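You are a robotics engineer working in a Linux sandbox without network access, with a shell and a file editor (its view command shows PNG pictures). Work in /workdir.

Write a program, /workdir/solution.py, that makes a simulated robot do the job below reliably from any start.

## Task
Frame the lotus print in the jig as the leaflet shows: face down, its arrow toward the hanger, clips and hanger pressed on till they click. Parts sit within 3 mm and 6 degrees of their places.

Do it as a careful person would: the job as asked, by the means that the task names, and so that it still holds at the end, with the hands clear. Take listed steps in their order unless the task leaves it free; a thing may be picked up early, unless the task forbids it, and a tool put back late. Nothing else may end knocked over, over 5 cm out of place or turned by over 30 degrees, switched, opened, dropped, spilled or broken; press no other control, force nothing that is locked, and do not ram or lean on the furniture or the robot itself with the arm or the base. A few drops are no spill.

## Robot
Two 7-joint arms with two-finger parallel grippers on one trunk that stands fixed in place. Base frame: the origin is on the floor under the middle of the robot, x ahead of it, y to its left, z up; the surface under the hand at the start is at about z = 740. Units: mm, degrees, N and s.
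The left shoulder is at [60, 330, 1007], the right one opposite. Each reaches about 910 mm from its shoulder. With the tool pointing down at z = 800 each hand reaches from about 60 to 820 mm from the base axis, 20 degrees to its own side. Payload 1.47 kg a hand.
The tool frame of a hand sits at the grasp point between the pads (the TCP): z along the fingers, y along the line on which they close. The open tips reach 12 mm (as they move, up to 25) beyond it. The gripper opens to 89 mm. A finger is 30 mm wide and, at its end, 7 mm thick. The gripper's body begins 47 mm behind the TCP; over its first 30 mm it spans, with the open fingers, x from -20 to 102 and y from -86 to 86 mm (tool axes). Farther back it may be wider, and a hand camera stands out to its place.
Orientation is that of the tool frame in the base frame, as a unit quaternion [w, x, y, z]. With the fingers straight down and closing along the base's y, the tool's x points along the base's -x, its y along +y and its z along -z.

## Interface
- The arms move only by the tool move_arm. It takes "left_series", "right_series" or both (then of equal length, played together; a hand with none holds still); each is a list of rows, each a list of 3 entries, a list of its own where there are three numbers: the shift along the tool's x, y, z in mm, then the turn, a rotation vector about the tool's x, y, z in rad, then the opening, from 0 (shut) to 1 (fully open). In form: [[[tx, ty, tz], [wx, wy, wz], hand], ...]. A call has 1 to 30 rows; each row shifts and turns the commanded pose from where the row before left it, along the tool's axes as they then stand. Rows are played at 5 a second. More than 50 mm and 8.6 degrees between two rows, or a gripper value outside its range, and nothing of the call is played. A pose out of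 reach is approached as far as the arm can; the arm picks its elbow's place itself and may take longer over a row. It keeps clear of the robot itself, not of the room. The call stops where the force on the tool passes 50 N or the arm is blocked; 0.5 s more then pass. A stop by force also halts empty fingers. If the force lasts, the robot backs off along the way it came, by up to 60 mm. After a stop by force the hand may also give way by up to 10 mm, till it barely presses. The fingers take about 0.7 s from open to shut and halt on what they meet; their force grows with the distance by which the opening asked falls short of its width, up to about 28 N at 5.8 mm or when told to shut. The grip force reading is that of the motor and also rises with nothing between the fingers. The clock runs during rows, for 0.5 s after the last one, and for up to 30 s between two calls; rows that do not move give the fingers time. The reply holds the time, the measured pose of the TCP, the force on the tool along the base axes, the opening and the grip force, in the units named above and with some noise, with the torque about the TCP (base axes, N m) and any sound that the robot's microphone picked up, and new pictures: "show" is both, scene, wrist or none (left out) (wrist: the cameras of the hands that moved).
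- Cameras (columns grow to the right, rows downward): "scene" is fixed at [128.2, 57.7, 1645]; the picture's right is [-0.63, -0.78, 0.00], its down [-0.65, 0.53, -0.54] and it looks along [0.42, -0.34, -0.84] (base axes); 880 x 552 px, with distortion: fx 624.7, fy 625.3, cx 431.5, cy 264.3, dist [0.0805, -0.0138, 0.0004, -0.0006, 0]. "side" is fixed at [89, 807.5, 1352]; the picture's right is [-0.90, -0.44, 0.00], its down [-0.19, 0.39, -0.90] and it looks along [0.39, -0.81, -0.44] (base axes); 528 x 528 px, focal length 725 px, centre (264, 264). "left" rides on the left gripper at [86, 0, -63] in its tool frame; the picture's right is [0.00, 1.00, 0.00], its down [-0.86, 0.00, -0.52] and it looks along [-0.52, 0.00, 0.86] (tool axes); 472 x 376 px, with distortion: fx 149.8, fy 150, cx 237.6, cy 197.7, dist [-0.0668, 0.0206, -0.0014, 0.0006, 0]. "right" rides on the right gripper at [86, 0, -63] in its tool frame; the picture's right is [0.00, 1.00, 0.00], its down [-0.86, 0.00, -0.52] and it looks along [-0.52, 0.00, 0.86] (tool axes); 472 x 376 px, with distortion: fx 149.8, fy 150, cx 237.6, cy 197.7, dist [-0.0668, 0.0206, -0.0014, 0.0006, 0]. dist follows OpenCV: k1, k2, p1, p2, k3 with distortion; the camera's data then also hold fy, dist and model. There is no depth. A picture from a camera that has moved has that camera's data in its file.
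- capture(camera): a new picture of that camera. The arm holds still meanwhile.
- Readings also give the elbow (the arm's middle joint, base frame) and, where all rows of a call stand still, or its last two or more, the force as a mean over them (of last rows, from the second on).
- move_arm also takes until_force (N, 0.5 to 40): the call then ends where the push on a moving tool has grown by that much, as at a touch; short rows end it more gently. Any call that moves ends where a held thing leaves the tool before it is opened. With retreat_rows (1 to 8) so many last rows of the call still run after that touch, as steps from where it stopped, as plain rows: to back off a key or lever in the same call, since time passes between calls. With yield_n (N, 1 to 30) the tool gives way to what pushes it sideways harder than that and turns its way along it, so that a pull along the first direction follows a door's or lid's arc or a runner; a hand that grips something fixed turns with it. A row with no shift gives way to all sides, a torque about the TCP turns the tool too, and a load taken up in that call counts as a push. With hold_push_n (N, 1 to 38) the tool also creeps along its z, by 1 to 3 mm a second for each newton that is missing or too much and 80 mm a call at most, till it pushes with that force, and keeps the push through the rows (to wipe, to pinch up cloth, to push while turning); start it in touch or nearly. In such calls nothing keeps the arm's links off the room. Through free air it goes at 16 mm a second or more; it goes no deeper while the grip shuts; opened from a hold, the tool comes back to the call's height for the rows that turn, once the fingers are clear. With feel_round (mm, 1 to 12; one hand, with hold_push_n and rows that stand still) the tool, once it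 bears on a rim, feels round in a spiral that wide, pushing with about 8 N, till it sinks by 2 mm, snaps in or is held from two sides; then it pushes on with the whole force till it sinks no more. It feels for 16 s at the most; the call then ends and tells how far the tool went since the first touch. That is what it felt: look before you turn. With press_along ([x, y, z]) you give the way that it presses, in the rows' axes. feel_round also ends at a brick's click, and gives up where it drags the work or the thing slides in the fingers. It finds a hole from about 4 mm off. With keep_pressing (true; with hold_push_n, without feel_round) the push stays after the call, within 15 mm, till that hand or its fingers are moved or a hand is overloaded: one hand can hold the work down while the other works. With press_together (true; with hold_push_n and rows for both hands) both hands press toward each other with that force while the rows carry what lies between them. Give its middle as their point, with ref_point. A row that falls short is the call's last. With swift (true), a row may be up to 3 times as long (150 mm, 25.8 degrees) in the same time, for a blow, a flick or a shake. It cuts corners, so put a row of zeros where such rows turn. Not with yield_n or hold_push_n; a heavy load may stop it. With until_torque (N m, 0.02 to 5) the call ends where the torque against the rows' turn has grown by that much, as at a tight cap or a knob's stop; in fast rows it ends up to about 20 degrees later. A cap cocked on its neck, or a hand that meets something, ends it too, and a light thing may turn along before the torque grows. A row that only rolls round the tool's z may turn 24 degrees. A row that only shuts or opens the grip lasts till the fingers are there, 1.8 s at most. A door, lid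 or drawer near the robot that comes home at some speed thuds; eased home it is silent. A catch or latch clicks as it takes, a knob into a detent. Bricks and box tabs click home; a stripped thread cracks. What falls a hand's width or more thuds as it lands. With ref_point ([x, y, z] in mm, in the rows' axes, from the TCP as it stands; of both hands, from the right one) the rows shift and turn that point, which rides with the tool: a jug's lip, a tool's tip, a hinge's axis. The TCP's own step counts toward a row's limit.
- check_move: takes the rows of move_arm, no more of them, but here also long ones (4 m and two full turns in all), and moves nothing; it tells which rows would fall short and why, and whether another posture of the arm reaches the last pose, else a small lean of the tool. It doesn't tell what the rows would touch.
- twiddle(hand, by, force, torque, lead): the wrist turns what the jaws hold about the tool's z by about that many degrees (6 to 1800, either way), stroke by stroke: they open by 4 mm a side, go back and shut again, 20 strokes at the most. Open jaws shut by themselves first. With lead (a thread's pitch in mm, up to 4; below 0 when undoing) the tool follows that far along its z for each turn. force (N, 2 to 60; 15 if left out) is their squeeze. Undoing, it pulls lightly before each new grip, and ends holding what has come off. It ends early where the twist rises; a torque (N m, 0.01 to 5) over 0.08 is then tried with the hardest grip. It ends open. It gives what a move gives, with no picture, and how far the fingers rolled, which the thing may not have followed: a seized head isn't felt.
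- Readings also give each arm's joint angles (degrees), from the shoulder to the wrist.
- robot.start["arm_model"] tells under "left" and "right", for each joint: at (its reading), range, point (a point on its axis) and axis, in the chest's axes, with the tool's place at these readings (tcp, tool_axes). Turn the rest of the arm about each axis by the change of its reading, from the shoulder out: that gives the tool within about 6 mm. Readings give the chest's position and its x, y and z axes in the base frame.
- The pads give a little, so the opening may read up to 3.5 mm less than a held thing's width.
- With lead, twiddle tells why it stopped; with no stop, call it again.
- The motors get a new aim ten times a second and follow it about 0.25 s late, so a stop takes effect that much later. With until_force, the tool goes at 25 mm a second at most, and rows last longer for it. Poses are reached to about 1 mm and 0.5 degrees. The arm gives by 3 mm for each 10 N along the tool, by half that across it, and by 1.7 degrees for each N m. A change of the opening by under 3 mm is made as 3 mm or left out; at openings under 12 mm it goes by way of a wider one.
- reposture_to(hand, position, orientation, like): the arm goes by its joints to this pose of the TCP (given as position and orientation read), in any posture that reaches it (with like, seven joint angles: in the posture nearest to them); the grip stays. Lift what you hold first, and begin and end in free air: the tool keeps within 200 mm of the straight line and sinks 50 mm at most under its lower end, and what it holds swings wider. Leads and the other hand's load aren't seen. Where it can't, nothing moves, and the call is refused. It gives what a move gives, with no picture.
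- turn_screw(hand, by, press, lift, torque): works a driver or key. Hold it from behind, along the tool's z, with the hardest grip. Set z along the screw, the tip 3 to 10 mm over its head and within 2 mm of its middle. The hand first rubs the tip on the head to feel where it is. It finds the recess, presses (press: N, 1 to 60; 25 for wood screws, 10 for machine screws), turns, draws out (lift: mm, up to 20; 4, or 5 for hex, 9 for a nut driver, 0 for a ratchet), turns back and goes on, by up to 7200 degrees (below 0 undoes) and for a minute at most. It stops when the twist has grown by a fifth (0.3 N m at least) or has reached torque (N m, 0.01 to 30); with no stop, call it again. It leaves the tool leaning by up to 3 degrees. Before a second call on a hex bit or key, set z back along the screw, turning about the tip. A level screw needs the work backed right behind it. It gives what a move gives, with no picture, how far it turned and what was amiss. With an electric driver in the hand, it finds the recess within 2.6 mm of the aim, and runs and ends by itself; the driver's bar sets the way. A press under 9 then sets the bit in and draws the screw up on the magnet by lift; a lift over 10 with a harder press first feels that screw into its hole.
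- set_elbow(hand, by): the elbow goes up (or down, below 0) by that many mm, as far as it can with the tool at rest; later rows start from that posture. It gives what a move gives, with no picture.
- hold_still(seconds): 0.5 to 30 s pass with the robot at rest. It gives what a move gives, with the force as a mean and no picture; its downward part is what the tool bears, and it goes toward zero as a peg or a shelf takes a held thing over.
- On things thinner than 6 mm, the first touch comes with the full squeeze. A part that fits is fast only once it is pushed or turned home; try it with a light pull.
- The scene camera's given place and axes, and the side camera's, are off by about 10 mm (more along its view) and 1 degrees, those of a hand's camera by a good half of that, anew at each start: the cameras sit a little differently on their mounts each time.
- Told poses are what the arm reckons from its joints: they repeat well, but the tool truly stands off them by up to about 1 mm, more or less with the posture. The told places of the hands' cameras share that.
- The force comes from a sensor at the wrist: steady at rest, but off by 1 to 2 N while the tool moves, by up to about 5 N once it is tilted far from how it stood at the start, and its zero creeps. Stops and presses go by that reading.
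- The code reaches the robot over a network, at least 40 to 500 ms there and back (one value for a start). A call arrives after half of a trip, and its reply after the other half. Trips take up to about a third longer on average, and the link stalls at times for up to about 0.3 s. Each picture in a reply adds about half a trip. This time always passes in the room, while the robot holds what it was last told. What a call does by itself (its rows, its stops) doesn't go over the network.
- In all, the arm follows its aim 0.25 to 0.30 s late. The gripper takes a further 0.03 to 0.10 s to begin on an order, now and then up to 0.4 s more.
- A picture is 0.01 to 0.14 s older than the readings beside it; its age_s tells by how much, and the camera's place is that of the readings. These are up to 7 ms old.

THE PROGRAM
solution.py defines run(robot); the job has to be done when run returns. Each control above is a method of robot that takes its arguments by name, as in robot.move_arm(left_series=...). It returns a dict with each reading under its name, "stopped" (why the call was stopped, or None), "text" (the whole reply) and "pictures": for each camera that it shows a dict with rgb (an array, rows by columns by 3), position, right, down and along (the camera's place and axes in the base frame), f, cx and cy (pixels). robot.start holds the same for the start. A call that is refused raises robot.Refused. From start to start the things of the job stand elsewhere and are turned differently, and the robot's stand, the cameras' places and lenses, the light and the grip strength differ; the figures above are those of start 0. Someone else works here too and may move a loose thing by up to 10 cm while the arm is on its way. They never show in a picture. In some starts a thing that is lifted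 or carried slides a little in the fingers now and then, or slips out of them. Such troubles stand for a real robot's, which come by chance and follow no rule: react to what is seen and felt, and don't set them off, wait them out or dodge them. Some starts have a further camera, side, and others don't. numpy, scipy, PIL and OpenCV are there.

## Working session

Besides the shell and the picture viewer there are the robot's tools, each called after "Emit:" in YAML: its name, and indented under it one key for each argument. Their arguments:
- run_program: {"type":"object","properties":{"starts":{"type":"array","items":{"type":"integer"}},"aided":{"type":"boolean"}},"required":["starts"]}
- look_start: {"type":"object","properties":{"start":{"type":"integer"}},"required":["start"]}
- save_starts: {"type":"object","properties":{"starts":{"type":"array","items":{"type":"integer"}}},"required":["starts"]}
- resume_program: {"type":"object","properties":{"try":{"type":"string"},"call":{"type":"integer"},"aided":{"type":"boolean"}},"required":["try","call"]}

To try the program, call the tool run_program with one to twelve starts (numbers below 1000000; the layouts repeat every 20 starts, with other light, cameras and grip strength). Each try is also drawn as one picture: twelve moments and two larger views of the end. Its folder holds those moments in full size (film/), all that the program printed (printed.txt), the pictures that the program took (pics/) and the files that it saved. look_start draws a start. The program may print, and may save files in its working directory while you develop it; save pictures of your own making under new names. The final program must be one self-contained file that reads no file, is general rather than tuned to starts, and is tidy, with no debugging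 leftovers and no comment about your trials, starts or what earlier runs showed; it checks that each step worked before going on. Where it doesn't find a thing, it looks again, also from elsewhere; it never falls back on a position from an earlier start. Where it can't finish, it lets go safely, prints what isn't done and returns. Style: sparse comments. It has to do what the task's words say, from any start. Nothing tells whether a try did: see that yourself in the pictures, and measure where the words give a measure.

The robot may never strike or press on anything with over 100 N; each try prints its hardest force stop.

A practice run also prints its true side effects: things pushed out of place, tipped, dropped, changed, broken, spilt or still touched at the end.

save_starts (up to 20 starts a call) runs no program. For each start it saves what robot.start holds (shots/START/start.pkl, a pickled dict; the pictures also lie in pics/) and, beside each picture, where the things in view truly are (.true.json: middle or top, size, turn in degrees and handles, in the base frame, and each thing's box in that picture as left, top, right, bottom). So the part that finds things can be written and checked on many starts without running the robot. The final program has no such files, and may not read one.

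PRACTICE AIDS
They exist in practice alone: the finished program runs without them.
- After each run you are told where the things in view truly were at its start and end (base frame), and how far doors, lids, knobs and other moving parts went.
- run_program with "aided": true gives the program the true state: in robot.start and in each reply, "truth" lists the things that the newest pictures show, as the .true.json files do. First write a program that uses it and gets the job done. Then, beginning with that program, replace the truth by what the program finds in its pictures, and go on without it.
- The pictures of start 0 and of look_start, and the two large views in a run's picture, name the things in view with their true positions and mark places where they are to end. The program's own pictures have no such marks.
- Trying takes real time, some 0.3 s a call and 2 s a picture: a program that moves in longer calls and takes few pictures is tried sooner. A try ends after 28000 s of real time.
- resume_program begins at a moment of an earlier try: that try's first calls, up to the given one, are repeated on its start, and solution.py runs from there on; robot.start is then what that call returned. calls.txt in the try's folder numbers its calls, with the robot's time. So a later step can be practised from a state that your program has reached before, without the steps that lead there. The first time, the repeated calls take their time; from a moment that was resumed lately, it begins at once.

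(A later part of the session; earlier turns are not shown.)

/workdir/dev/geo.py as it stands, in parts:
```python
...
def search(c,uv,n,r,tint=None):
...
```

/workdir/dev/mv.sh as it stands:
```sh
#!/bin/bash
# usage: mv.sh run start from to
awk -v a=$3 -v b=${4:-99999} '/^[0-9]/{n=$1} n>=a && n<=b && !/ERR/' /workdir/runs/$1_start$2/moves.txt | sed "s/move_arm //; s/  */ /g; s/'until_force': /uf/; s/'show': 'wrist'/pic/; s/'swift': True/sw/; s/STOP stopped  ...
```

Emit:
run_program:
  starts: [4,24,44,10,30,50]
  aided: true

```text
start 4: the program ran to its end; ended at 1353 s after 651 calls; force stops 1, the hardest at 72 N; side effects: none; picture: runs/012_start4/film.png
truly, at the start (base frame, mm): green framing jig middle [508.0, -190.0, 750.0], turned -90.0 degrees; long frame bar middle [497.0, 191.0, 756.0], turned -8.0 degrees; pinned short frame bar middle [488.0, 126.0, 756.0], turned -8.0 degrees; long frame bar middle [478.0, 61.0, 756.0], turned -8.0 degrees; plain short frame bar middle [469.0, -5.0, 754.0], turned -8.0 degrees; clear pane middle [568.0, -497.0, 812.0], turned 90.0 degrees; cream window mount middle [568.0, -377.0, 811.0], turned 90.0 degrees; lotus print middle [568.0, -557.0, 811.0], turned 90.0 degrees; brown backing board middle [568.0, -435.0, 811.0], turned 175.0 degrees; red dovetail key middle [354.0, -377.0, 754.0], turned 135.0 degrees; red dovetail key middle [371.0, -331.0, 746.0], turned -16.0 degrees; red dovetail key middle [452.0, -331.0, 746.0], turned -175.0 degrees; red dovetail key middle [388.0, -543.0, 754.0], turned 11.0 degrees; black frame clip middle [354.0, -418.0, 755.0], turned -156.0 degrees; black frame clip middle [576.0, -408.0, 755.0], turned 84.0 degrees; black frame clip middle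 [448.0, -468.0, 755.0], turned -159.0 degrees
truly, at the end (base frame, mm): green framing jig middle [509.0, -189.0, 750.0], turned -90.0 degrees; long frame bar middle [511.0, -113.0, 762.0], turned -180.0 degrees; pinned short frame bar middle [611.0, -189.0, 762.0], turned 90.0 degrees; long frame bar middle [511.0, -265.0, 762.0], turned 0.0 degrees; plain short frame bar middle [408.0, -189.0, 760.0], turned -90.0 degrees; clear pane middle [508.0, -191.0, 757.0], turned -90.0 degrees; cream window mount middle [510.0, -191.0, 760.0], turned -90.0 degrees; lotus print middle [509.0, -190.0, 762.0], turned -90.0 degrees; brown backing board middle [509.0, -190.0, 765.0], turned -90.0 degrees; red dovetail key middle [614.0, -268.0, 762.0], turned 49.0 degrees; red dovetail key middle [406.0, -268.0, 762.0], turned -42.0 degrees; red dovetail key middle [406.0, -110.0, 762.0], turned 43.0 degrees; red dovetail key middle [614.0, -110.0, 762.0], turned 135.0 degrees; black frame clip middle [465.0, -122.0, 775.0], turned 177.0 degrees; black frame clip middle [548.0, -125.0, 777.0], turned 175.0 degrees; black frame clip middle [477.0, -255.0, 775.0], turned 0.0 degrees
near left clip the clip is not where it was
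far right clip the clip was missed by the fingers
far left clip the clip is not where it was
far left clip the clip slipped out of the fingers
far left clip the clip is not where it was
far left clip the clip was missed by the fingers
hanger the hanger slipped out of the fingers

start 24: the program ran to its end; ended at 1535 s after 865 calls; force stops 1, the hardest at 56 N; side effects: none; picture: runs/012_start24/film.png
truly, at the start (base frame, mm): green framing jig middle [508.0, -190.0, 750.0], turned -90.0 degrees; long frame bar middle [497.0, 191.0, 756.0], turned -8.0 degrees; pinned short frame bar middle [488.0, 126.0, 756.0], turned -8.0 degrees; long frame bar middle [478.0, 61.0, 756.0], turned -8.0 degrees; plain short frame bar middle [469.0, -5.0, 754.0], turned -8.0 degrees; clear pane middle [568.0, -497.0, 812.0], turned 90.0 degrees; cream window mount middle [568.0, -377.0, 811.0], turned 90.0 degrees; lotus print middle [568.0, -557.0, 811.0], turned 90.0 degrees; brown backing board middle [568.0, -435.0, 811.0], turned 175.0 degrees; red dovetail key middle [354.0, -377.0, 754.0], turned 135.0 degrees; red dovetail key middle [371.0, -331.0, 746.0], turned -16.0 degrees; red dovetail key middle [452.0, -331.0, 746.0], turned -175.0 degrees; red dovetail key middle [388.0, -543.0, 754.0], turned 11.0 degrees; black frame clip middle [354.0, -418.0, 755.0], turned -156.0 degrees; black frame clip middle [576.0, -408.0, 755.0], turned 84.0 degrees; black frame clip middle [448.0, -468.0, 755.0], turned -159.0 degrees
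truly, at the end (base frame, mm): green framing jig middle [509.0, -189.0, 750.0], turned -90.0 degrees; long frame bar middle [511.0, -113.0, 762.0], turned -180.0 degrees; pinned short frame bar middle [611.0, -189.0, 762.0], turned 90.0 degrees; long frame bar middle [511.0, -265.0, 762.0], turned 0.0 degrees; plain short frame bar middle [408.0, -189.0, 760.0], turned -90.0 degrees; clear pane middle [510.0, -191.0, 757.0], turned -90.0 degrees; cream window mount middle [508.0, -191.0, 760.0], turned -90.0 degrees; lotus print middle [509.0, -190.0, 762.0], turned -90.0 degrees; brown backing board middle [510.0, -190.0, 765.0], turned -90.0 degrees; red dovetail key middle [614.0, -110.0, 762.0], turned -48.0 degrees; red dovetail key middle [406.0, -268.0, 762.0], turned -43.0 degrees; red dovetail key middle [615.0, -268.0, 762.0], turned 49.0 degrees; red dovetail key middle [406.0, -110.0, 762.0], turned 42.0 degrees; black frame clip middle [466.0, -256.0, 775.0], turned -1.0 degrees; black frame clip middle [555.0, -122.0, 775.0], turned 179.0 degrees; black frame clip middle [466.0, -122.0, 775.0], turned -180.0 degrees
near right clip the clip does not find its place
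near right clip the clip does not find its place
near left clip the clip does not find its place
far left clip the clip does not find its place

start 44: the program ran to its end; ended at 1060 s after 454 calls; force stops 0; side effects: none; picture: runs/012_start44/film.png
truly, at the start (base frame, mm): green framing jig middle [508.0, -190.0, 750.0], turned -90.0 degrees; long frame bar middle [497.0, 191.0, 756.0], turned -8.0 degrees; pinned short frame bar middle [488.0, 126.0, 756.0], turned -8.0 degrees; long frame bar middle [478.0, 61.0, 756.0], turned -8.0 degrees; plain short frame bar middle [469.0, -5.0, 754.0], turned -8.0 degrees; clear pane middle [568.0, -497.0, 812.0], turned 90.0 degrees; cream window mount middle [568.0, -377.0, 811.0], turned 90.0 degrees; lotus print middle [568.0, -557.0, 811.0], turned 90.0 degrees; brown backing board middle [568.0, -435.0, 811.0], turned 175.0 degrees; red dovetail key middle [354.0, -377.0, 754.0], turned 135.0 degrees; red dovetail key middle [371.0, -331.0, 746.0], turned -16.0 degrees; red dovetail key middle [452.0, -331.0, 746.0], turned -175.0 degrees; red dovetail key middle [388.0, -543.0, 754.0], turned 11.0 degrees; black frame clip middle [354.0, -418.0, 755.0], turned -156.0 degrees; black frame clip middle [576.0, -408.0, 755.0], turned 84.0 degrees; black frame clip middle [448.0, -468.0, 755.0], turned -159.0 degrees
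truly, at the end (base frame, mm): green framing jig middle [509.0, -190.0, 750.0], turned -90.0 degrees; long frame bar middle [511.0, -113.0, 762.0], turned -180.0 degrees; pinned short frame bar middle [611.0, -189.0, 762.0], turned 90.0 degrees; long frame bar middle [511.0, -266.0, 762.0], turned 0.0 degrees; plain short frame bar middle [408.0, -190.0, 760.0], turned -89.0 degrees; clear pane middle [509.0, -191.0, 757.0], turned -90.0 degrees; cream window mount middle [509.0, -191.0, 760.0], turned -90.0 degrees; lotus print middle [510.0, -191.0, 762.0], turned -90.0 degrees; brown backing board middle [508.0, -191.0, 765.0], turned -90.0 degrees; red dovetail key middle [615.0, -110.0, 762.0], turned -49.0 degrees; red dovetail key middle [615.0, -268.0, 762.0], turned -131.0 degrees; red dovetail key middle [406.0, -269.0, 762.0], turned 139.0 degrees; red dovetail key middle [388.0, -543.0, 754.0], turned 11.0 degrees; black frame clip middle [466.0, -256.0, 775.0], turned 0.0 degrees; black frame clip middle [556.0, -122.0, 775.0], turned -178.0 degrees; black frame clip middle [466.0, -123.0, 775.0], turned -178.0 degrees
near left key the jig cannot be made out
near left key the jig cannot be made out
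near left key the jig cannot be made out
near left key the jig cannot be made out
near left key the jig cannot be made out

start 10: the program ran to its end; ended at 1172 s after 562 calls; force stops 0; side effects: none; picture: runs/012_start10/film.png
truly, at the start (base frame, mm): green framing jig middle [508.0, -190.0, 750.0], turned -90.0 degrees; long frame bar middle [494.0, 182.0, 756.0], turned -6.0 degrees; pinned short frame bar middle [487.0, 117.0, 756.0], turned -6.0 degrees; long frame bar middle [480.0, 51.0, 756.0], turned -6.0 degrees; plain short frame bar middle [472.0, -14.0, 754.0], turned -6.0 degrees; clear pane middle [568.0, -497.0, 812.0], turned 90.0 degrees; cream window mount middle [568.0, -377.0, 811.0], turned 90.0 degrees; lotus print middle [568.0, -557.0, 811.0], turned 90.0 degrees; brown backing board middle [568.0, -435.0, 811.0], turned 175.0 degrees; red dovetail key middle [338.0, -367.0, 746.0], turned -13.0 degrees; red dovetail key middle [406.0, -416.0, 754.0], turned 6.0 degrees; red dovetail key middle [373.0, -459.0, 754.0], turned 0.0 degrees; red dovetail key middle [378.0, -380.0, 754.0], turned 121.0 degrees; black frame clip middle [477.0, -318.0, 746.0], turned -24.0 degrees; black frame clip middle [552.0, -328.0, 746.0], turned -9.0 degrees; black frame clip middle [378.0, -522.0, 755.0], turned 72.0 degrees
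truly, at the end (base frame, mm): green framing jig middle [509.0, -190.0, 750.0], turned -90.0 degrees; long frame bar middle [509.0, -115.0, 762.0], turned -179.0 degrees; pinned short frame bar middle [610.0, -190.0, 762.0], turned 91.0 degrees; long frame bar middle [510.0, -266.0, 762.0], turned 0.0 degrees; plain short frame bar middle [408.0, -191.0, 760.0], turned -90.0 degrees; clear pane middle [508.0, -191.0, 757.0], turned -90.0 degrees; cream window mount middle [510.0, -191.0, 760.0], turned -90.0 degrees; lotus print middle [508.0, -191.0, 762.0], turned -90.0 degrees; brown backing board middle [509.0, -191.0, 765.0], turned -90.0 degrees; red dovetail key middle [613.0, -111.0, 762.0], turned -47.0 degrees; red dovetail key middle [614.0, -269.0, 762.0], turned 47.0 degrees; red dovetail key middle [406.0, -269.0, 762.0], turned 140.0 degrees; red dovetail key middle [405.0, -113.0, 762.0], turned -139.0 degrees; black frame clip middle [477.0, -318.0, 746.0], turned -24.0 degrees; black frame clip middle [465.0, -257.0, 775.0], turned -1.0 degrees; black frame clip middle [554.0, -257.0, 775.0], turned 10.0 degrees
far right key the key was missed by the fingers
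near right clip the clip does not find its place
near right clip the clip does not find its place
far left clip no clip can be reached
far left clip no clip can be reached
far left clip no clip can be reached
far left clip no clip can be reached
far left clip no clip can be reached

start 30: the program ran to its end; ended at 1126 s after 552 calls; force stops 0; side effects: none; picture: runs/012_start30/film.png
truly, at the start (base frame, mm): green framing jig middle [508.0, -190.0, 750.0], turned -90.0 degrees; long frame bar middle [494.0, 183.0, 756.0], turned -6.0 degrees; pinned short frame bar middle [487.0, 117.0, 756.0], turned -6.0 degrees; long frame bar middle [480.0, 51.0, 756.0], turned -6.0 degrees; plain short frame bar middle [472.0, -14.0, 754.0], turned -6.0 degrees; clear pane middle [568.0, -497.0, 812.0], turned 90.0 degrees; cream window mount middle [568.0, -377.0, 811.0], turned 90.0 degrees; lotus print middle [568.0, -557.0, 811.0], turned 90.0 degrees; brown backing board middle [568.0, -435.0, 811.0], turned 175.0 degrees; red dovetail key middle [338.0, -366.0, 746.0], turned -13.0 degrees; red dovetail key middle [406.0, -416.0, 754.0], turned 6.0 degrees; red dovetail key middle [373.0, -459.0, 754.0], turned 0.0 degrees; red dovetail key middle [378.0, -380.0, 754.0], turned 121.0 degrees; black frame clip middle [477.0, -318.0, 746.0], turned -24.0 degrees; black frame clip middle [552.0, -328.0, 746.0], turned -9.0 degrees; black frame clip middle [378.0, -522.0, 755.0], turned 72.0 degrees
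truly, at the end (base frame, mm): green framing jig middle [509.0, -190.0, 750.0], turned -90.0 degrees; long frame bar middle [510.0, -113.0, 762.0], turned -180.0 degrees; pinned short frame bar middle [611.0, -189.0, 762.0], turned 90.0 degrees; long frame bar middle [509.0, -266.0, 762.0], turned 0.0 degrees; plain short frame bar middle [407.0, -189.0, 760.0], turned -90.0 degrees; clear pane middle [508.0, -191.0, 757.0], turned -90.0 degrees; cream window mount middle [569.0, -372.0, 811.0], turned -90.0 degrees; lotus print middle [568.0, -557.0, 811.0], turned 90.0 degrees; brown backing board middle [568.0, -435.0, 811.0], turned -177.0 degrees; red dovetail key middle [614.0, -110.0, 762.0], turned 135.0 degrees; red dovetail key middle [614.0, -268.0, 762.0], turned 48.0 degrees; red dovetail key middle [405.0, -110.0, 762.0], turned -138.0 degrees; red dovetail key middle [404.0, -268.0, 762.0], turned -45.0 degrees; black frame clip middle [477.0, -318.0, 746.0], turned -24.0 degrees; black frame clip middle [552.0, -328.0, 746.0], turned -9.0 degrees; black frame clip middle [378.0, -522.0, 755.0], turned 72.0 degrees
near bar the plain short bar slipped out of the fingers
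near bar the plain short bar was missed by the fingers
near bar the plain short bar was missed by the fingers
near bar the plain short bar was missed by the fingers
far bar the pinned short bar is not where it was
far bar the pinned short bar slipped out of the fingers
far bar the pinned short bar does not go down into the jig
near right key the key was missed by the fingers
near right key the key does not find its place
near right key the key does not find its place
near right key the key does not find its place
mount the mount slipped out of the fingers
mount the mount slipped out of the fingers
mount the mount slipped out of the fingers
mount the mount slipped out of the fingers
mount the mount slipped out of the fingers

start 50: the program ran to its end; ended at 588 s after 271 calls; force stops 0; side effects: none; picture: runs/012_start50/film.png
truly, at the start (base frame, mm): green framing jig middle [508.0, -190.0, 750.0], turned -90.0 degrees; long frame bar middle [494.0, 182.0, 756.0], turned -6.0 degrees; pinned short frame bar middle [487.0, 117.0, 756.0], turned -6.0 degrees; long frame bar middle [480.0, 51.0, 756.0], turned -6.0 degrees; plain short frame bar middle [472.0, -14.0, 754.0], turned -6.0 degrees; clear pane middle [568.0, -497.0, 812.0], turned 90.0 degrees; cream window mount middle [568.0, -377.0, 811.0], turned 90.0 degrees; lotus print middle [568.0, -557.0, 811.0], turned 90.0 degrees; brown backing board middle [568.0, -435.0, 811.0], turned 175.0 degrees; red dovetail key middle [338.0, -367.0, 746.0], turned -13.0 degrees; red dovetail key middle [406.0, -416.0, 754.0], turned 6.0 degrees; red dovetail key middle [373.0, -459.0, 754.0], turned 0.0 degrees; red dovetail key middle [378.0, -380.0, 754.0], turned 121.0 degrees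; black frame clip middle [477.0, -318.0, 746.0], turned -24.0 degrees; black frame clip middle [552.0, -328.0, 746.0], turned -9.0 degrees; black frame clip middle [378.0, -522.0, 755.0], turned 72.0 degrees
truly, at the end (base frame, mm): green framing jig middle [508.0, -190.0, 750.0], turned -90.0 degrees; long frame bar middle [509.0, -113.0, 762.0], turned -180.0 degrees; pinned short frame bar middle [611.0, -190.0, 762.0], turned 90.0 degrees; long frame bar middle [510.0, -266.0, 762.0], turned 0.0 degrees; plain short frame bar middle [407.0, -190.0, 760.0], turned -90.0 degrees; clear pane middle [507.0, -192.0, 757.0], turned -90.0 degrees; cream window mount middle [507.0, -192.0, 760.0], turned -90.0 degrees; lotus print middle [508.0, -192.0, 762.0], turned -90.0 degrees; brown backing board middle [563.0, -312.0, 774.0], turned -90.0 degrees; red dovetail key middle [613.0, -111.0, 762.0], turned -45.0 degrees; red dovetail key middle [614.0, -269.0, 762.0], turned 49.0 degrees; red dovetail key middle [402.0, -269.0, 771.0], turned -45.0 degrees; red dovetail key middle [405.0, -111.0, 762.0], turned -137.0 degrees; black frame clip middle [477.0, -318.0, 746.0], turned -24.0 degrees; black frame clip middle [552.0, -328.0, 746.0], turned -9.0 degrees; black frame clip middle [378.0, -522.0, 755.0], turned 72.0 degrees
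far left key the key was missed by the fingers
far left key the key was missed by the fingers
far left key the key slipped out of the fingers
backing the backing slipped out of the fingers
backing the backing slipped out of the fingers
backing the backing slipped out of the fingers
backing the backing slipped out of the fingers
backing the backing slipped out of the fingers
```

```bash
cd /workdir; for s in 4 24 44 10 30 50; do echo "== $s: takes $(grep -c '\] take' runs/012_start$s/log.txt)"; grep -n "left the tool" runs/012_start$s/moves.txt | sed 's/.*:\([0-9]*\) move_arm/\1/' | cut -c1-135; grep "slipped" runs/012_start$s/log.txt | uniq | cut -c1-100; done; grep -h TEXT runs/012_start4/moves.txt | cut -c1-250 | head -8; tail -3 runs/012_start4/log.txt
```

```text
== 4: takes 27
499 18 {'show': 'wrist', 'swift': False} t 1023.5 [567.5, -227.9, 834.0] w 0.0 23.1 F [-0.3, 0.5, -0.2] M [-0.05, -0.05, -0.02] J [  4 
608 16 {'show': 'wrist', 'swift': False} t 1273.0 [469.0, -504.5, 812.4] w 0.0 23.2 F [0.2, 0.4, -0.3] M [-0.05, 0.01, -0.02] J [-16  1
    raise Lost(thing, "slipped out of the fingers")
<run_path>.Lost: the clip slipped out of the fingers
    raise Lost(thing, "slipped out of the fingers")
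<run_path>.Lost: the hanger slipped out of the fingers
== 24: takes 23
== 44: takes 17
== 10: takes 20
== 30: takes 20
53 19 {'show': 'wrist', 'swift': False} t 147.4 [456.0, -49.0, 814.0] w 0.0 22.7 F [0.0, -0.1, 0.2] M [0.02, 0.0, 0.01] J [-78 -46 106 
127 30 {'swift': False} t 319.9 [488.6, 25.6, 817.3] w 0.0 21.2 F [-0.2, 0.2, 0.1] M [-0.03, -0.03, 0.01] J [ 20  34  24  97 -13  59 -7
546 5 {} t 1116.3 [570.7, -371.4, 916.9] w 0.0 21.5 F [0.8, 0.2, -0.2] M [-0.02, 0.13, -0.02] J [ 24  12 -31 112   8  57 -10] E [ 168 -
    raise Lost(thing, "slipped out of the fingers")
<run_path>.Lost: the plain short bar slipped out of the fingers
    raise Lost(thing, "slipped out of the fingers")
<run_path>.Lost: the pinned short bar slipped out of the fingers
    raise Lost(thing, "slipped out of the fingers")
<run_path>.Lost: the mount slipped out of the fingers
    raise Lost(thing, "slipped out of the fingers")
<run_path>.Lost: the mount slipped out of the fingers
    raise Lost(thing, "slipped out of the fingers")
<run_path>.Lost: the mount slipped out of the fingers
    raise Lost(thing, "slipped out of the fingers")
<run_path>.Lost: the mount slipped out of the fingers
    raise Lost(thing, "slipped out of the fingers")
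<run_path>.Lost: the mount slipped out of the fingers
== 50: takes 16
156 15 {'show': 'wrist', 'swift': False} t 357.0 [515.7, -200.1, 818.6] w 0.0 22.3 F [0.2, -0.3, -0.2] M [0.03, 0.02, 0.01] J [-133  -1
265 8 {'show': 'wrist', 'swift': False} t 580.2 [505.3, -269.6, 928.7] w 0.0 22.9 F [0.2, -0.8, 0.3] M [0.11, 0.03, 0.01] J [-105   13 
    raise Lost(thing, "slipped out of the fingers")
<run_path>.Lost: the key slipped out of the fingers
    raise Lost(thing, "slipped out of the fingers")
<run_path>.Lost: the backing slipped out of the fingers
    raise Lost(thing, "slipped out of the fingers")
<run_path>.Lost: the backing slipped out of the fingers
    raise Lost(thing, "slipped out of the fingers")
<run_path>.Lost: the backing slipped out of the fingers
    raise Lost(thing, "slipped out of the fingers")
<run_path>.Lost: the backing slipped out of the fingers
    raise Lost(thing, "slipped out of the fingers")
<run_path>.Lost: the backing slipped out of the fingers
   TEXT 
[c649 p161] jig [ 0.46 -0.1  -0.01] 0.9 182.0
[c649 p161] seated hanger [ 0.74 -0.04  0.11] [ 0.54 -0.13  5.56] 0.81 159.0
[c651 p163] real 2571.12
```

View /workdir/runs/012_start4/film.png

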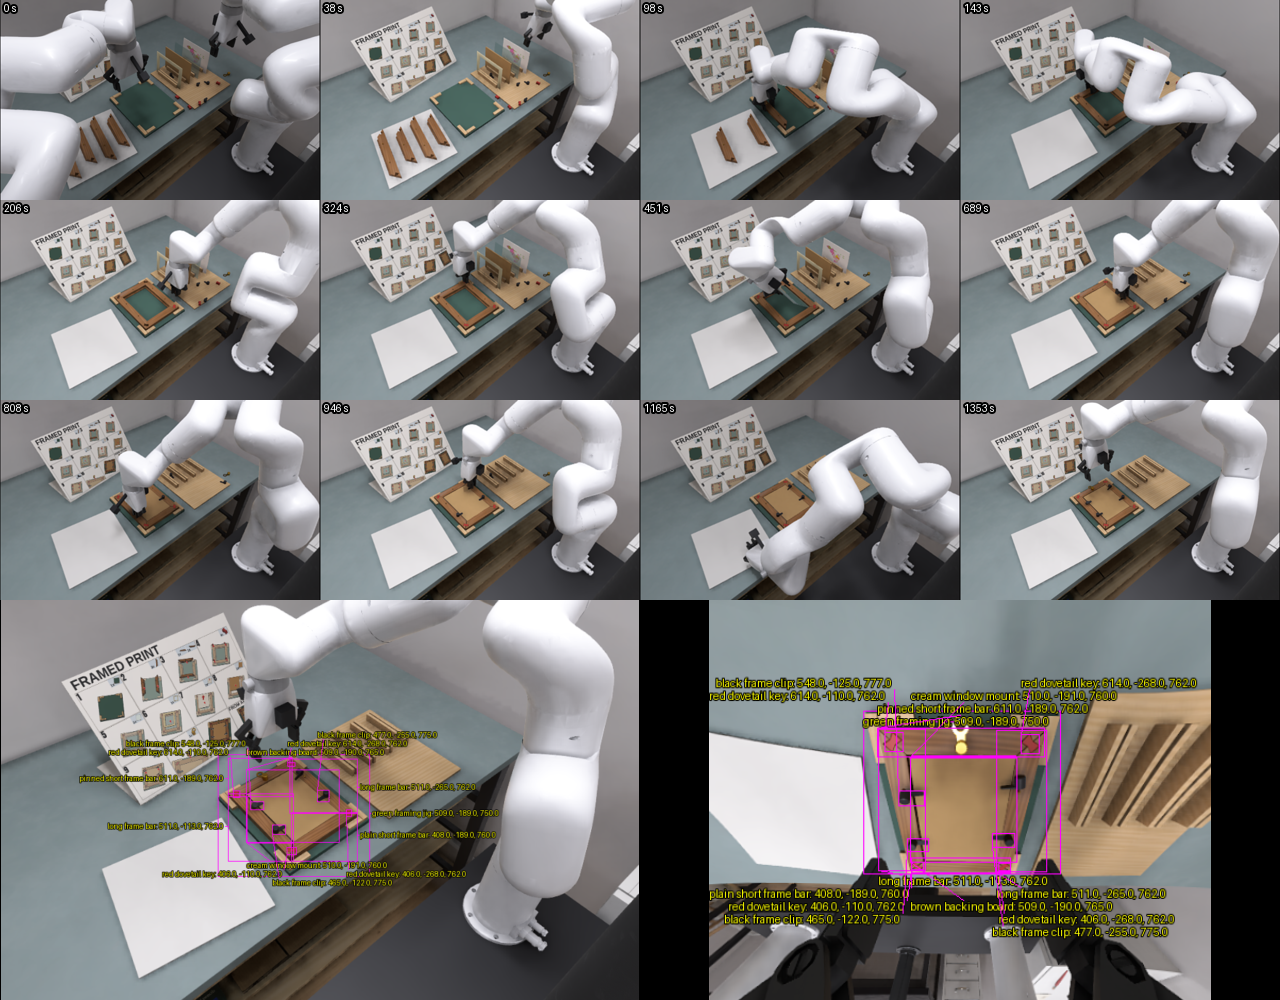

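```bash
cd /workdir && cat > dev/t35.py <<'E'
import re,glob,numpy as np
for f in sorted(glob.glob('/workdir/runs/01*/moves.txt')+glob.glob('/workdir/runs/009*/moves.txt')):
    L=[l for l in open(f) if re.match(r'\d+ move_arm',l)]
    g=lambda l:(float(re.search(r' t (\S+)',l)[1]),np.array(eval(re.search(r' t \S+ (\[.*?\])',l)[1])),float(re.search(r'\] w (\S+)',l)[1]),float(re.search(r'\] w \S+ (\S+)',l)[1]))
    for i,l in enumerate(L):
        if 'left the tool' in l:
            k=i-1
            while g(L[k-1])[3]>15 and g(L[k-1])[2]>0.8: k-=1
            a,b=g(L[k]),g(l); print(f[14:26],'w %.0f'%a[2],'dt %.1f'%(b[0]-a[0]),'moved',(b[1]-a[1]).round(),l[l.index('STOP'):][:110].strip())
E
python3 dev/t35.py; grep -h "pushed\|pressed\|seated.*clip\|seated hanger" runs/012_start{4,24}/log.txt | sed 's/  */ /g' | cut -c1-130 | head -48
```

```text
009_start0/m w 28 dt 34.2 moved [-0.  0. 18.] STOP stopped in row 2 (right hand): the held thing left the tool; the commanded pose is now the measured one {
010_start0/m w 28 dt 51.8 moved [ -4. -44. 163.] STOP stopped in row 25 (right hand): the held thing left the tool; the commanded pose is now the measured one
010_start6/m w 28 dt 2.1 moved [-36. -68.  35.] STOP stopped in row 8 (right hand): the held thing left the tool; the commanded pose is now the measured one {
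012_start30/ w 28 dt 2.0 moved [-12. -32.  36.] STOP stopped in row 6 (right hand): the held thing left the tool; the commanded pose is now the measured one {
012_start30/ w 29 dt 2.7 moved [ 28. -48.  36.] STOP stopped in row 10 (right hand): the held thing left the tool; the commanded pose is now the measured one
012_start30/ w 2 dt 1.5 moved [-0.  0. 30.] STOP stopped in row 5 (right hand): the held thing left the tool; the commanded pose is now the measured one {
012_start4/m w 14 dt 4.3 moved [-18. 181.  50.] STOP stopped in row 11 (right hand): the held thing left the tool; the commanded pose is now the measured one
012_start4/m w 14 dt 3.0 moved [ 63. 141.  41.] STOP stopped in row 5 (right hand): the held thing left the tool; the commanded pose is now the measured one {
012_start50/ w 18 dt 5.2 moved [183. 169.  44.] STOP stopped in row 10 (right hand): the held thing left the tool; the commanded pose is now the measured one
012_start50/ w 4 dt 3.4 moved [-62. 165.  42.] STOP stopped in row 6 (right hand): the held thing left the tool; the commanded pose is now the measured one {
[c75 p35] pressed near right key -0.62 -0.82 [ 1.5 -2.7 4.1] False
[c126 p44] pressed near left key -0.63 -0.73 [-10.7 -7.1 31.1] False
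[c143 p50] pressed far right key -0.82 -1.02 [-17.3 -2.8 31.2] False
[c187 p56] pressed far left key -1.13 -1.23 [-17.3 -7.6 31.8] False
[c360 p80] pushed near right clip [ 1.16 -4.58 -2.64] [-4.3 -1.3 14.4] False
[c365 p81] pressed near right clip -0.69 -1.29 [-10.2 -1.9 31.9] False
[c367 p82] seated near right clip [-0.67 -1.51 0.14] [-0.15 0.03 1.6 ] 0.4 87.0
[c413 p91] pushed near left clip [ 1.28 0.43 -1.9 ] [-3. -3. 14.] False
[c418 p92] pressed near left clip -0.89 -1.69 [-10.8 -6.7 31.8] False
[c420 p93] seated near left clip [-0.49 0.76 -0.24] [-0.09 0.05 -1.28] 0.64 86.0
[c479 p104] pushed far right clip [ 1.15 -3.73 0.86] [-2.1 0.8 13.7] False
[c484 p105] pressed far right clip -1.18 -2.37 [-14. -2.7 31.1] False
[c486 p106] seated far right clip [-1.25 0.71 -0.05] [ 0.08 -0.02 -2.5 ] 0.4 87.0
[c594 p147] pushed far left clip [-0.56 0.12 2.28] [-5.3 -1.8 12.7] False
[c599 p148] pressed far left clip 3.08 3.29 [-5.1 -3.8 32. ] False
[c601 p149] seated far left clip [ 1.04 -0.58 -0.33] [-0.14 -0.06 -0.78] 0.49 89.0
[c642 p159] pushed hanger [ 0.24 1.98 -2.7 ] [-7.1 -1.2 11.9] False
[c647 p160] pressed hanger -0.98 -1.38 [-17. -4. 31.5] False
[c649 p161] seated hanger [ 0.74 -0.04 0.11] [ 0.54 -0.13 5.56] 0.81 159.0
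[c76 p35] pressed near right key -0.68 -0.58 [ 0.2 -0.3 0.7] False
[c94 p41] pressed near left key -1.01 -1.11 [-12.3 -8.3 33.2] False
[c131 p50] pressed far right key -0.77 -0.97 [-14.2 -1.3 30.4] False
[c149 p56] pressed far left key -1.21 -1.21 [-15.1 -6.5 33. ] False
[c494 p90] pushed near right clip [-1.01 -1.76 -0.7 ] [-3.3 -2.4 13. ] False
[c499 p91] pressed near right clip -0.71 -1.31 [-12.5 -2.3 31.4] False
[c501 p92] seated near right clip [ 0.3 -0.65 -0.25] [ 0.01 0.1 -1.68] 0.7 74.0
[c620 p101] pushed near left clip [-2.02 0.62 -0.5 ] [-3.3 -1.6 12.7] False
[c625 p102] pressed near left clip -0.86 -1.36 [-12.7 -6.2 31.3] False
[c627 p103] seated near left clip [ 0.5 0.51 -0.03] [-0.11 -0.1 1.47] 0.68 76.0
[c675 p108] pushed far right clip [-0.32 -0.82 1.67] [-7.9 -1.7 13.8] False
[c680 p109] pressed far right clip 0.26 -1.44 [-14.5 -2.3 31.2] False
[c682 p110] seated far right clip [ 0.48 0.28 -0.16] [0.06 0.07 1.02] 0.7 73.0
[c839 p123] pushed far left clip [ 0.09 -0.07 0.19] [-5.1 -2.9 13.7] False
[c844 p124] pressed far left clip 0.22 -1.38 [-14.8 -8.2 31.9] False
[c846 p125] seated far left clip [-1.26 0.57 0.19] [ 0.03 -0.08 -1.02] 0.87 76.0
[c856 p129] pushed hanger [0.94 0.58 0.34] [-7.7 -2.8 14.6] False
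[c861 p130] pressed hanger 0.47 -1.13 [-16.8 -5.5 31.8] False
[c863 p131] seated hanger [ 0.81 0.28 -0.06] [0.37 0.12 0.81] 0.86 138.0
```

```bash
cd /workdir && grep -h "CKPT" runs/012_start44/log.txt | tr '\n' ' '; echo; awk '/CKPT near right clip/{f=1} f' runs/012_start44/log.txt | grep -v "\] part \|\] jig\|rack" | sed 's/  */ /g' | cut -c1-150 | head -24; n=$(grep -m1 "pushed" runs/012_start44/log.txt | sed 's/\[c\([0-9]*\).*/\1/'); W=260 dev/mv.sh 012 44 $((n-2)) $((n+6)); head -c 600 runs/012_start44/calls.txt; grep -ih "click\|sound\|thud" runs/012_*/calls.txt runs/012_*/moves.txt runs/012_*/printed.txt | head
```

```text
[c21 p18] CKPT right bar 21 [c30 p21] CKPT left bar 30 [c40 p24] CKPT near bar 40 [c49 p27] CKPT far bar 49 [c59 p30] CKPT near right key 59 [c90 p39] CKPT near left key 90 [c127 p72] CKPT far right key 127 [c138 p75] CKPT far left key 138 [c166 p81] CKPT pane 166 [c191 p84] CKPT mount 191 [c216 p87] CKPT print 216 [c241 p90] CKPT backing 241 [c266 p93] CKPT near right clip 266 [c322 p105] CKPT near left clip 322 [c365 p111] CKPT far right clip 365 [c410 p117] CKPT far left clip 410 [c427 p123] CKPT hanger 427 
[c266 p93] CKPT near right clip 266
[c275 p101] pinch clip (349.9 -410.3 754.2 y-65.7 t0.0) (14, 22, True) 129.0 [-0. 0. 0.] [ 0. -0. 24.06]
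[c276 p102] last look clip 1.3 388.13
[c278 p102] take clip 14 13.9 [ 0.09 0.2 -0.65] [0.3 1.4 0.7]
[c280 p103] in hand clip [-2.29 0.14 0.53 -0.1 0.46 1.44] [0.78] [51.]
[c280 p103] seat clip [-0.93 -0.12 0. ] 0.01 0.75 12.0
[c282 p103] start clip [-0.35 0.01 3.01] [0.3 1.3 0.5] [-0.2, 0.02, 0.0]
[c284 p103] start clip [-0.22 -0.43 2.92] [0.1 1.3 0.6] [-0.2, 0.0, 0.0]
[c286 p103] start clip [ 0.41 -0.8 2.82] [0.4 1.5 0.6] [-0.22, 0.05, 0.01]
[c288 p103] start clip [0.41 0.14 2.81] [0.2 1.3 0.8] [-0.23, 0.03, 0.01]
[c290 p103] start clip [1.21 0.84 3.01] [0.3 1.4 0.3] [-0.22, 0.04, -0.01]
[c292 p103] start clip [-0.19 0.54 2.81] [0.3 1.2 0.6] [-0.18, 0.02, 0.01]
[c294 p103] start clip [-1.34 0.59 3.01] [0.3 1.3 0.9] [-0.2, 0.02, -0.01]
[c296 p103] start clip [-1.25 -0.49 2.91] [0.3 1.5 0.9] [-0.21, 0.01, 0.0]
[c298 p103] start clip [ 0.55 -1.79 3.01] [0.4 1.2 0.7] [-0.19, 0.05, 0.0]
[c300 p103] start clip [ 0.75 -1.09 3.01] [0.3 0.9 1. ] [-0.15, 0.05, 0.01]
[c302 p103] start clip [ 1.05 -1.08 2.81] [0.5 1.3 0.5] [-0.21, 0.05, 0.0]
[c304 p103] start clip [0.45 0.11 3.01] [0.6 1.3 0.6] [-0.2, 0.05, 0.0]
[c306 p103] start clip [0.85 1.52 2.91] [0.6 1.3 0.9] [-0.19, 0.05, -0.01]
[c308 p103] start clip [-0.35 1.71 3.01] [0.3 1.3 0.7] [-0.22, 0.01, 0.0]
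[c310 p103] start clip [-0.48 0.52 3.01] [0.2 1.3 0.8] [-0.19, 0.0, 0.0]
[c312 p103] start clip [-1.53 0.69 2.92] [0.2 1.4 0.5] [-0.21, 0.01, 0.0]
[c314 p103] start clip [-1.55 -1.09 2.21] [0.2 1.4 0.3] [-0.21, 0.02, 0.01]
[c315 p103] pushed near right clip [-1.28 -2.13 1.91] [-4. 0.2 12.9] False
313 1 {} t 773.7 [461.6 -264.2 804.4] w 13.9 27.8 F [0.4 1.5 0.5] M [-0.22 0.04 0.0] J [ 6 5 3 141 -2 34 -95] E [ 138 -318 1294] 3.2s
314 9 {uf4} t 776.3 [463.4 -264.2 801.3] w 13.9 27.8 F [0.2 1.4 0.3] M [-0.21 0.02 0.01] J [ 6 6 3 141 -1 33 -96] E [ 141 -318 1293] STOP row 9 touch
315 5 {'hold_push_n': 14 'press_along': [0.006795180000299877 0.0024090002648900714 0.9999740107855243]} t 778.1 [464.4 -263.9 801.0] w 13.9 27.7 F [-4.0 0.2 12.9] M [-0.29 0.16 0.0] J [ 6 6 3 141 -2 33 -96] E [ 142 -318 1293] 6.8s
316 2 {} t 780.5 [463.7 -264.2 797.1] w 20.7 0.0 F [0.4 1.3 0.5] M [-0.2 0.05 0.0] J [ 6 6 3 141 -1 32 -96] E [ 144 -318 1292] {'heard': 'snap'} 5.8s
317 4 {pic} t 782.1 [463.7 -264.3 820.5] w 20.7 0.1 F [0.4 1.2 0.6] M [-0.19 0.05 -0.01] J [ 6 3 3 141 -1 36 -96] E [ 126 -320 1297] 3.3s
318 7 {sw} t 784.5 [463.5 -264.4 821.9] w 0.0 22.2 F [0.4 1.3 0.3] M [-0.22 0.03 0.0] J [ 9 3 0 141 0 37 10] E [ 125 -319 1297] 3.4s
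319 14 {uf2.0} t 787.7 [463.1 -264.5 806.5] w 0.0 22.1 F [0.5 1.3 0.8] M [-0.19 0.04 0.0] J [ 9 5 0 141 0 34 9] E [ 136 -318 1294] STOP row 12 touch
320 8 {'hold_push_n': 32 'press_along': [0.002001993994018018 -0.001997994006017982 0.9999960000120002]} t 790.1 [464.4 -264.5 805.8] w 0.0 22.0 F [-11.2 -1.4 30.8] M [-0.28 0.33 0.01] J [ 9 5 0 141 0 34 9] E [ 138 -317 1294] 8.8s
321 4 {} t 791.7 [462.7 -264.4 822.1] w 0.0 22.5 F [0.3 1.3 0.3] M [-0.21 0.03 0.01] J [ 9 2 0 141 0 36 10] E [ 124 -320 1297] 4.6s
1 3.3 s move_arm
2 6.8 s move_arm
3 8.8 s move_arm
4 10.9 s move_arm
5 13.1 s move_arm
6 16.3 s move_arm
7 17.9 s set_elbow
8 19.9 s move_arm
9 23.0 s move_arm
10 24.9 s move_arm
11 28.1 s move_arm
12 30.0 s set_elbow
13 32.0 s move_arm
14 35.5 s move_arm
15 37.0 s move_arm
16 38.6 s move_arm
17 40.1 s move_arm
18 41.9 s move_arm
19 44.5 s move_arm
20 46.7 s move_arm
21 48.9 s move_arm
22 63.1 s move_arm
23 66.3 s move_arm
24 67.7 s move_arm
25 71.3 s move_arm
26 72.8 s move_arm
27 76.3 s move_arm
28 77.7 s move_arm
29 78.7 s move_arm
30 80.9 s move_arm
31 82.9 s set_elbow
32 87.1 s move_arm
3
```

```bash
cd /workdir && ls && wc -l src/*
```

```text
build.py
dev
pics
runs
shots
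solution.py
src
start0
v
  216 src/p1_shapes.py
  215 src/p2_vision.py
  263 src/p3_arm.py
  294 src/p4_find.py
  111 src/p5_grasp.py
  230 src/p6_job.py
  407 src/p7_steps.py
 1736 total
```

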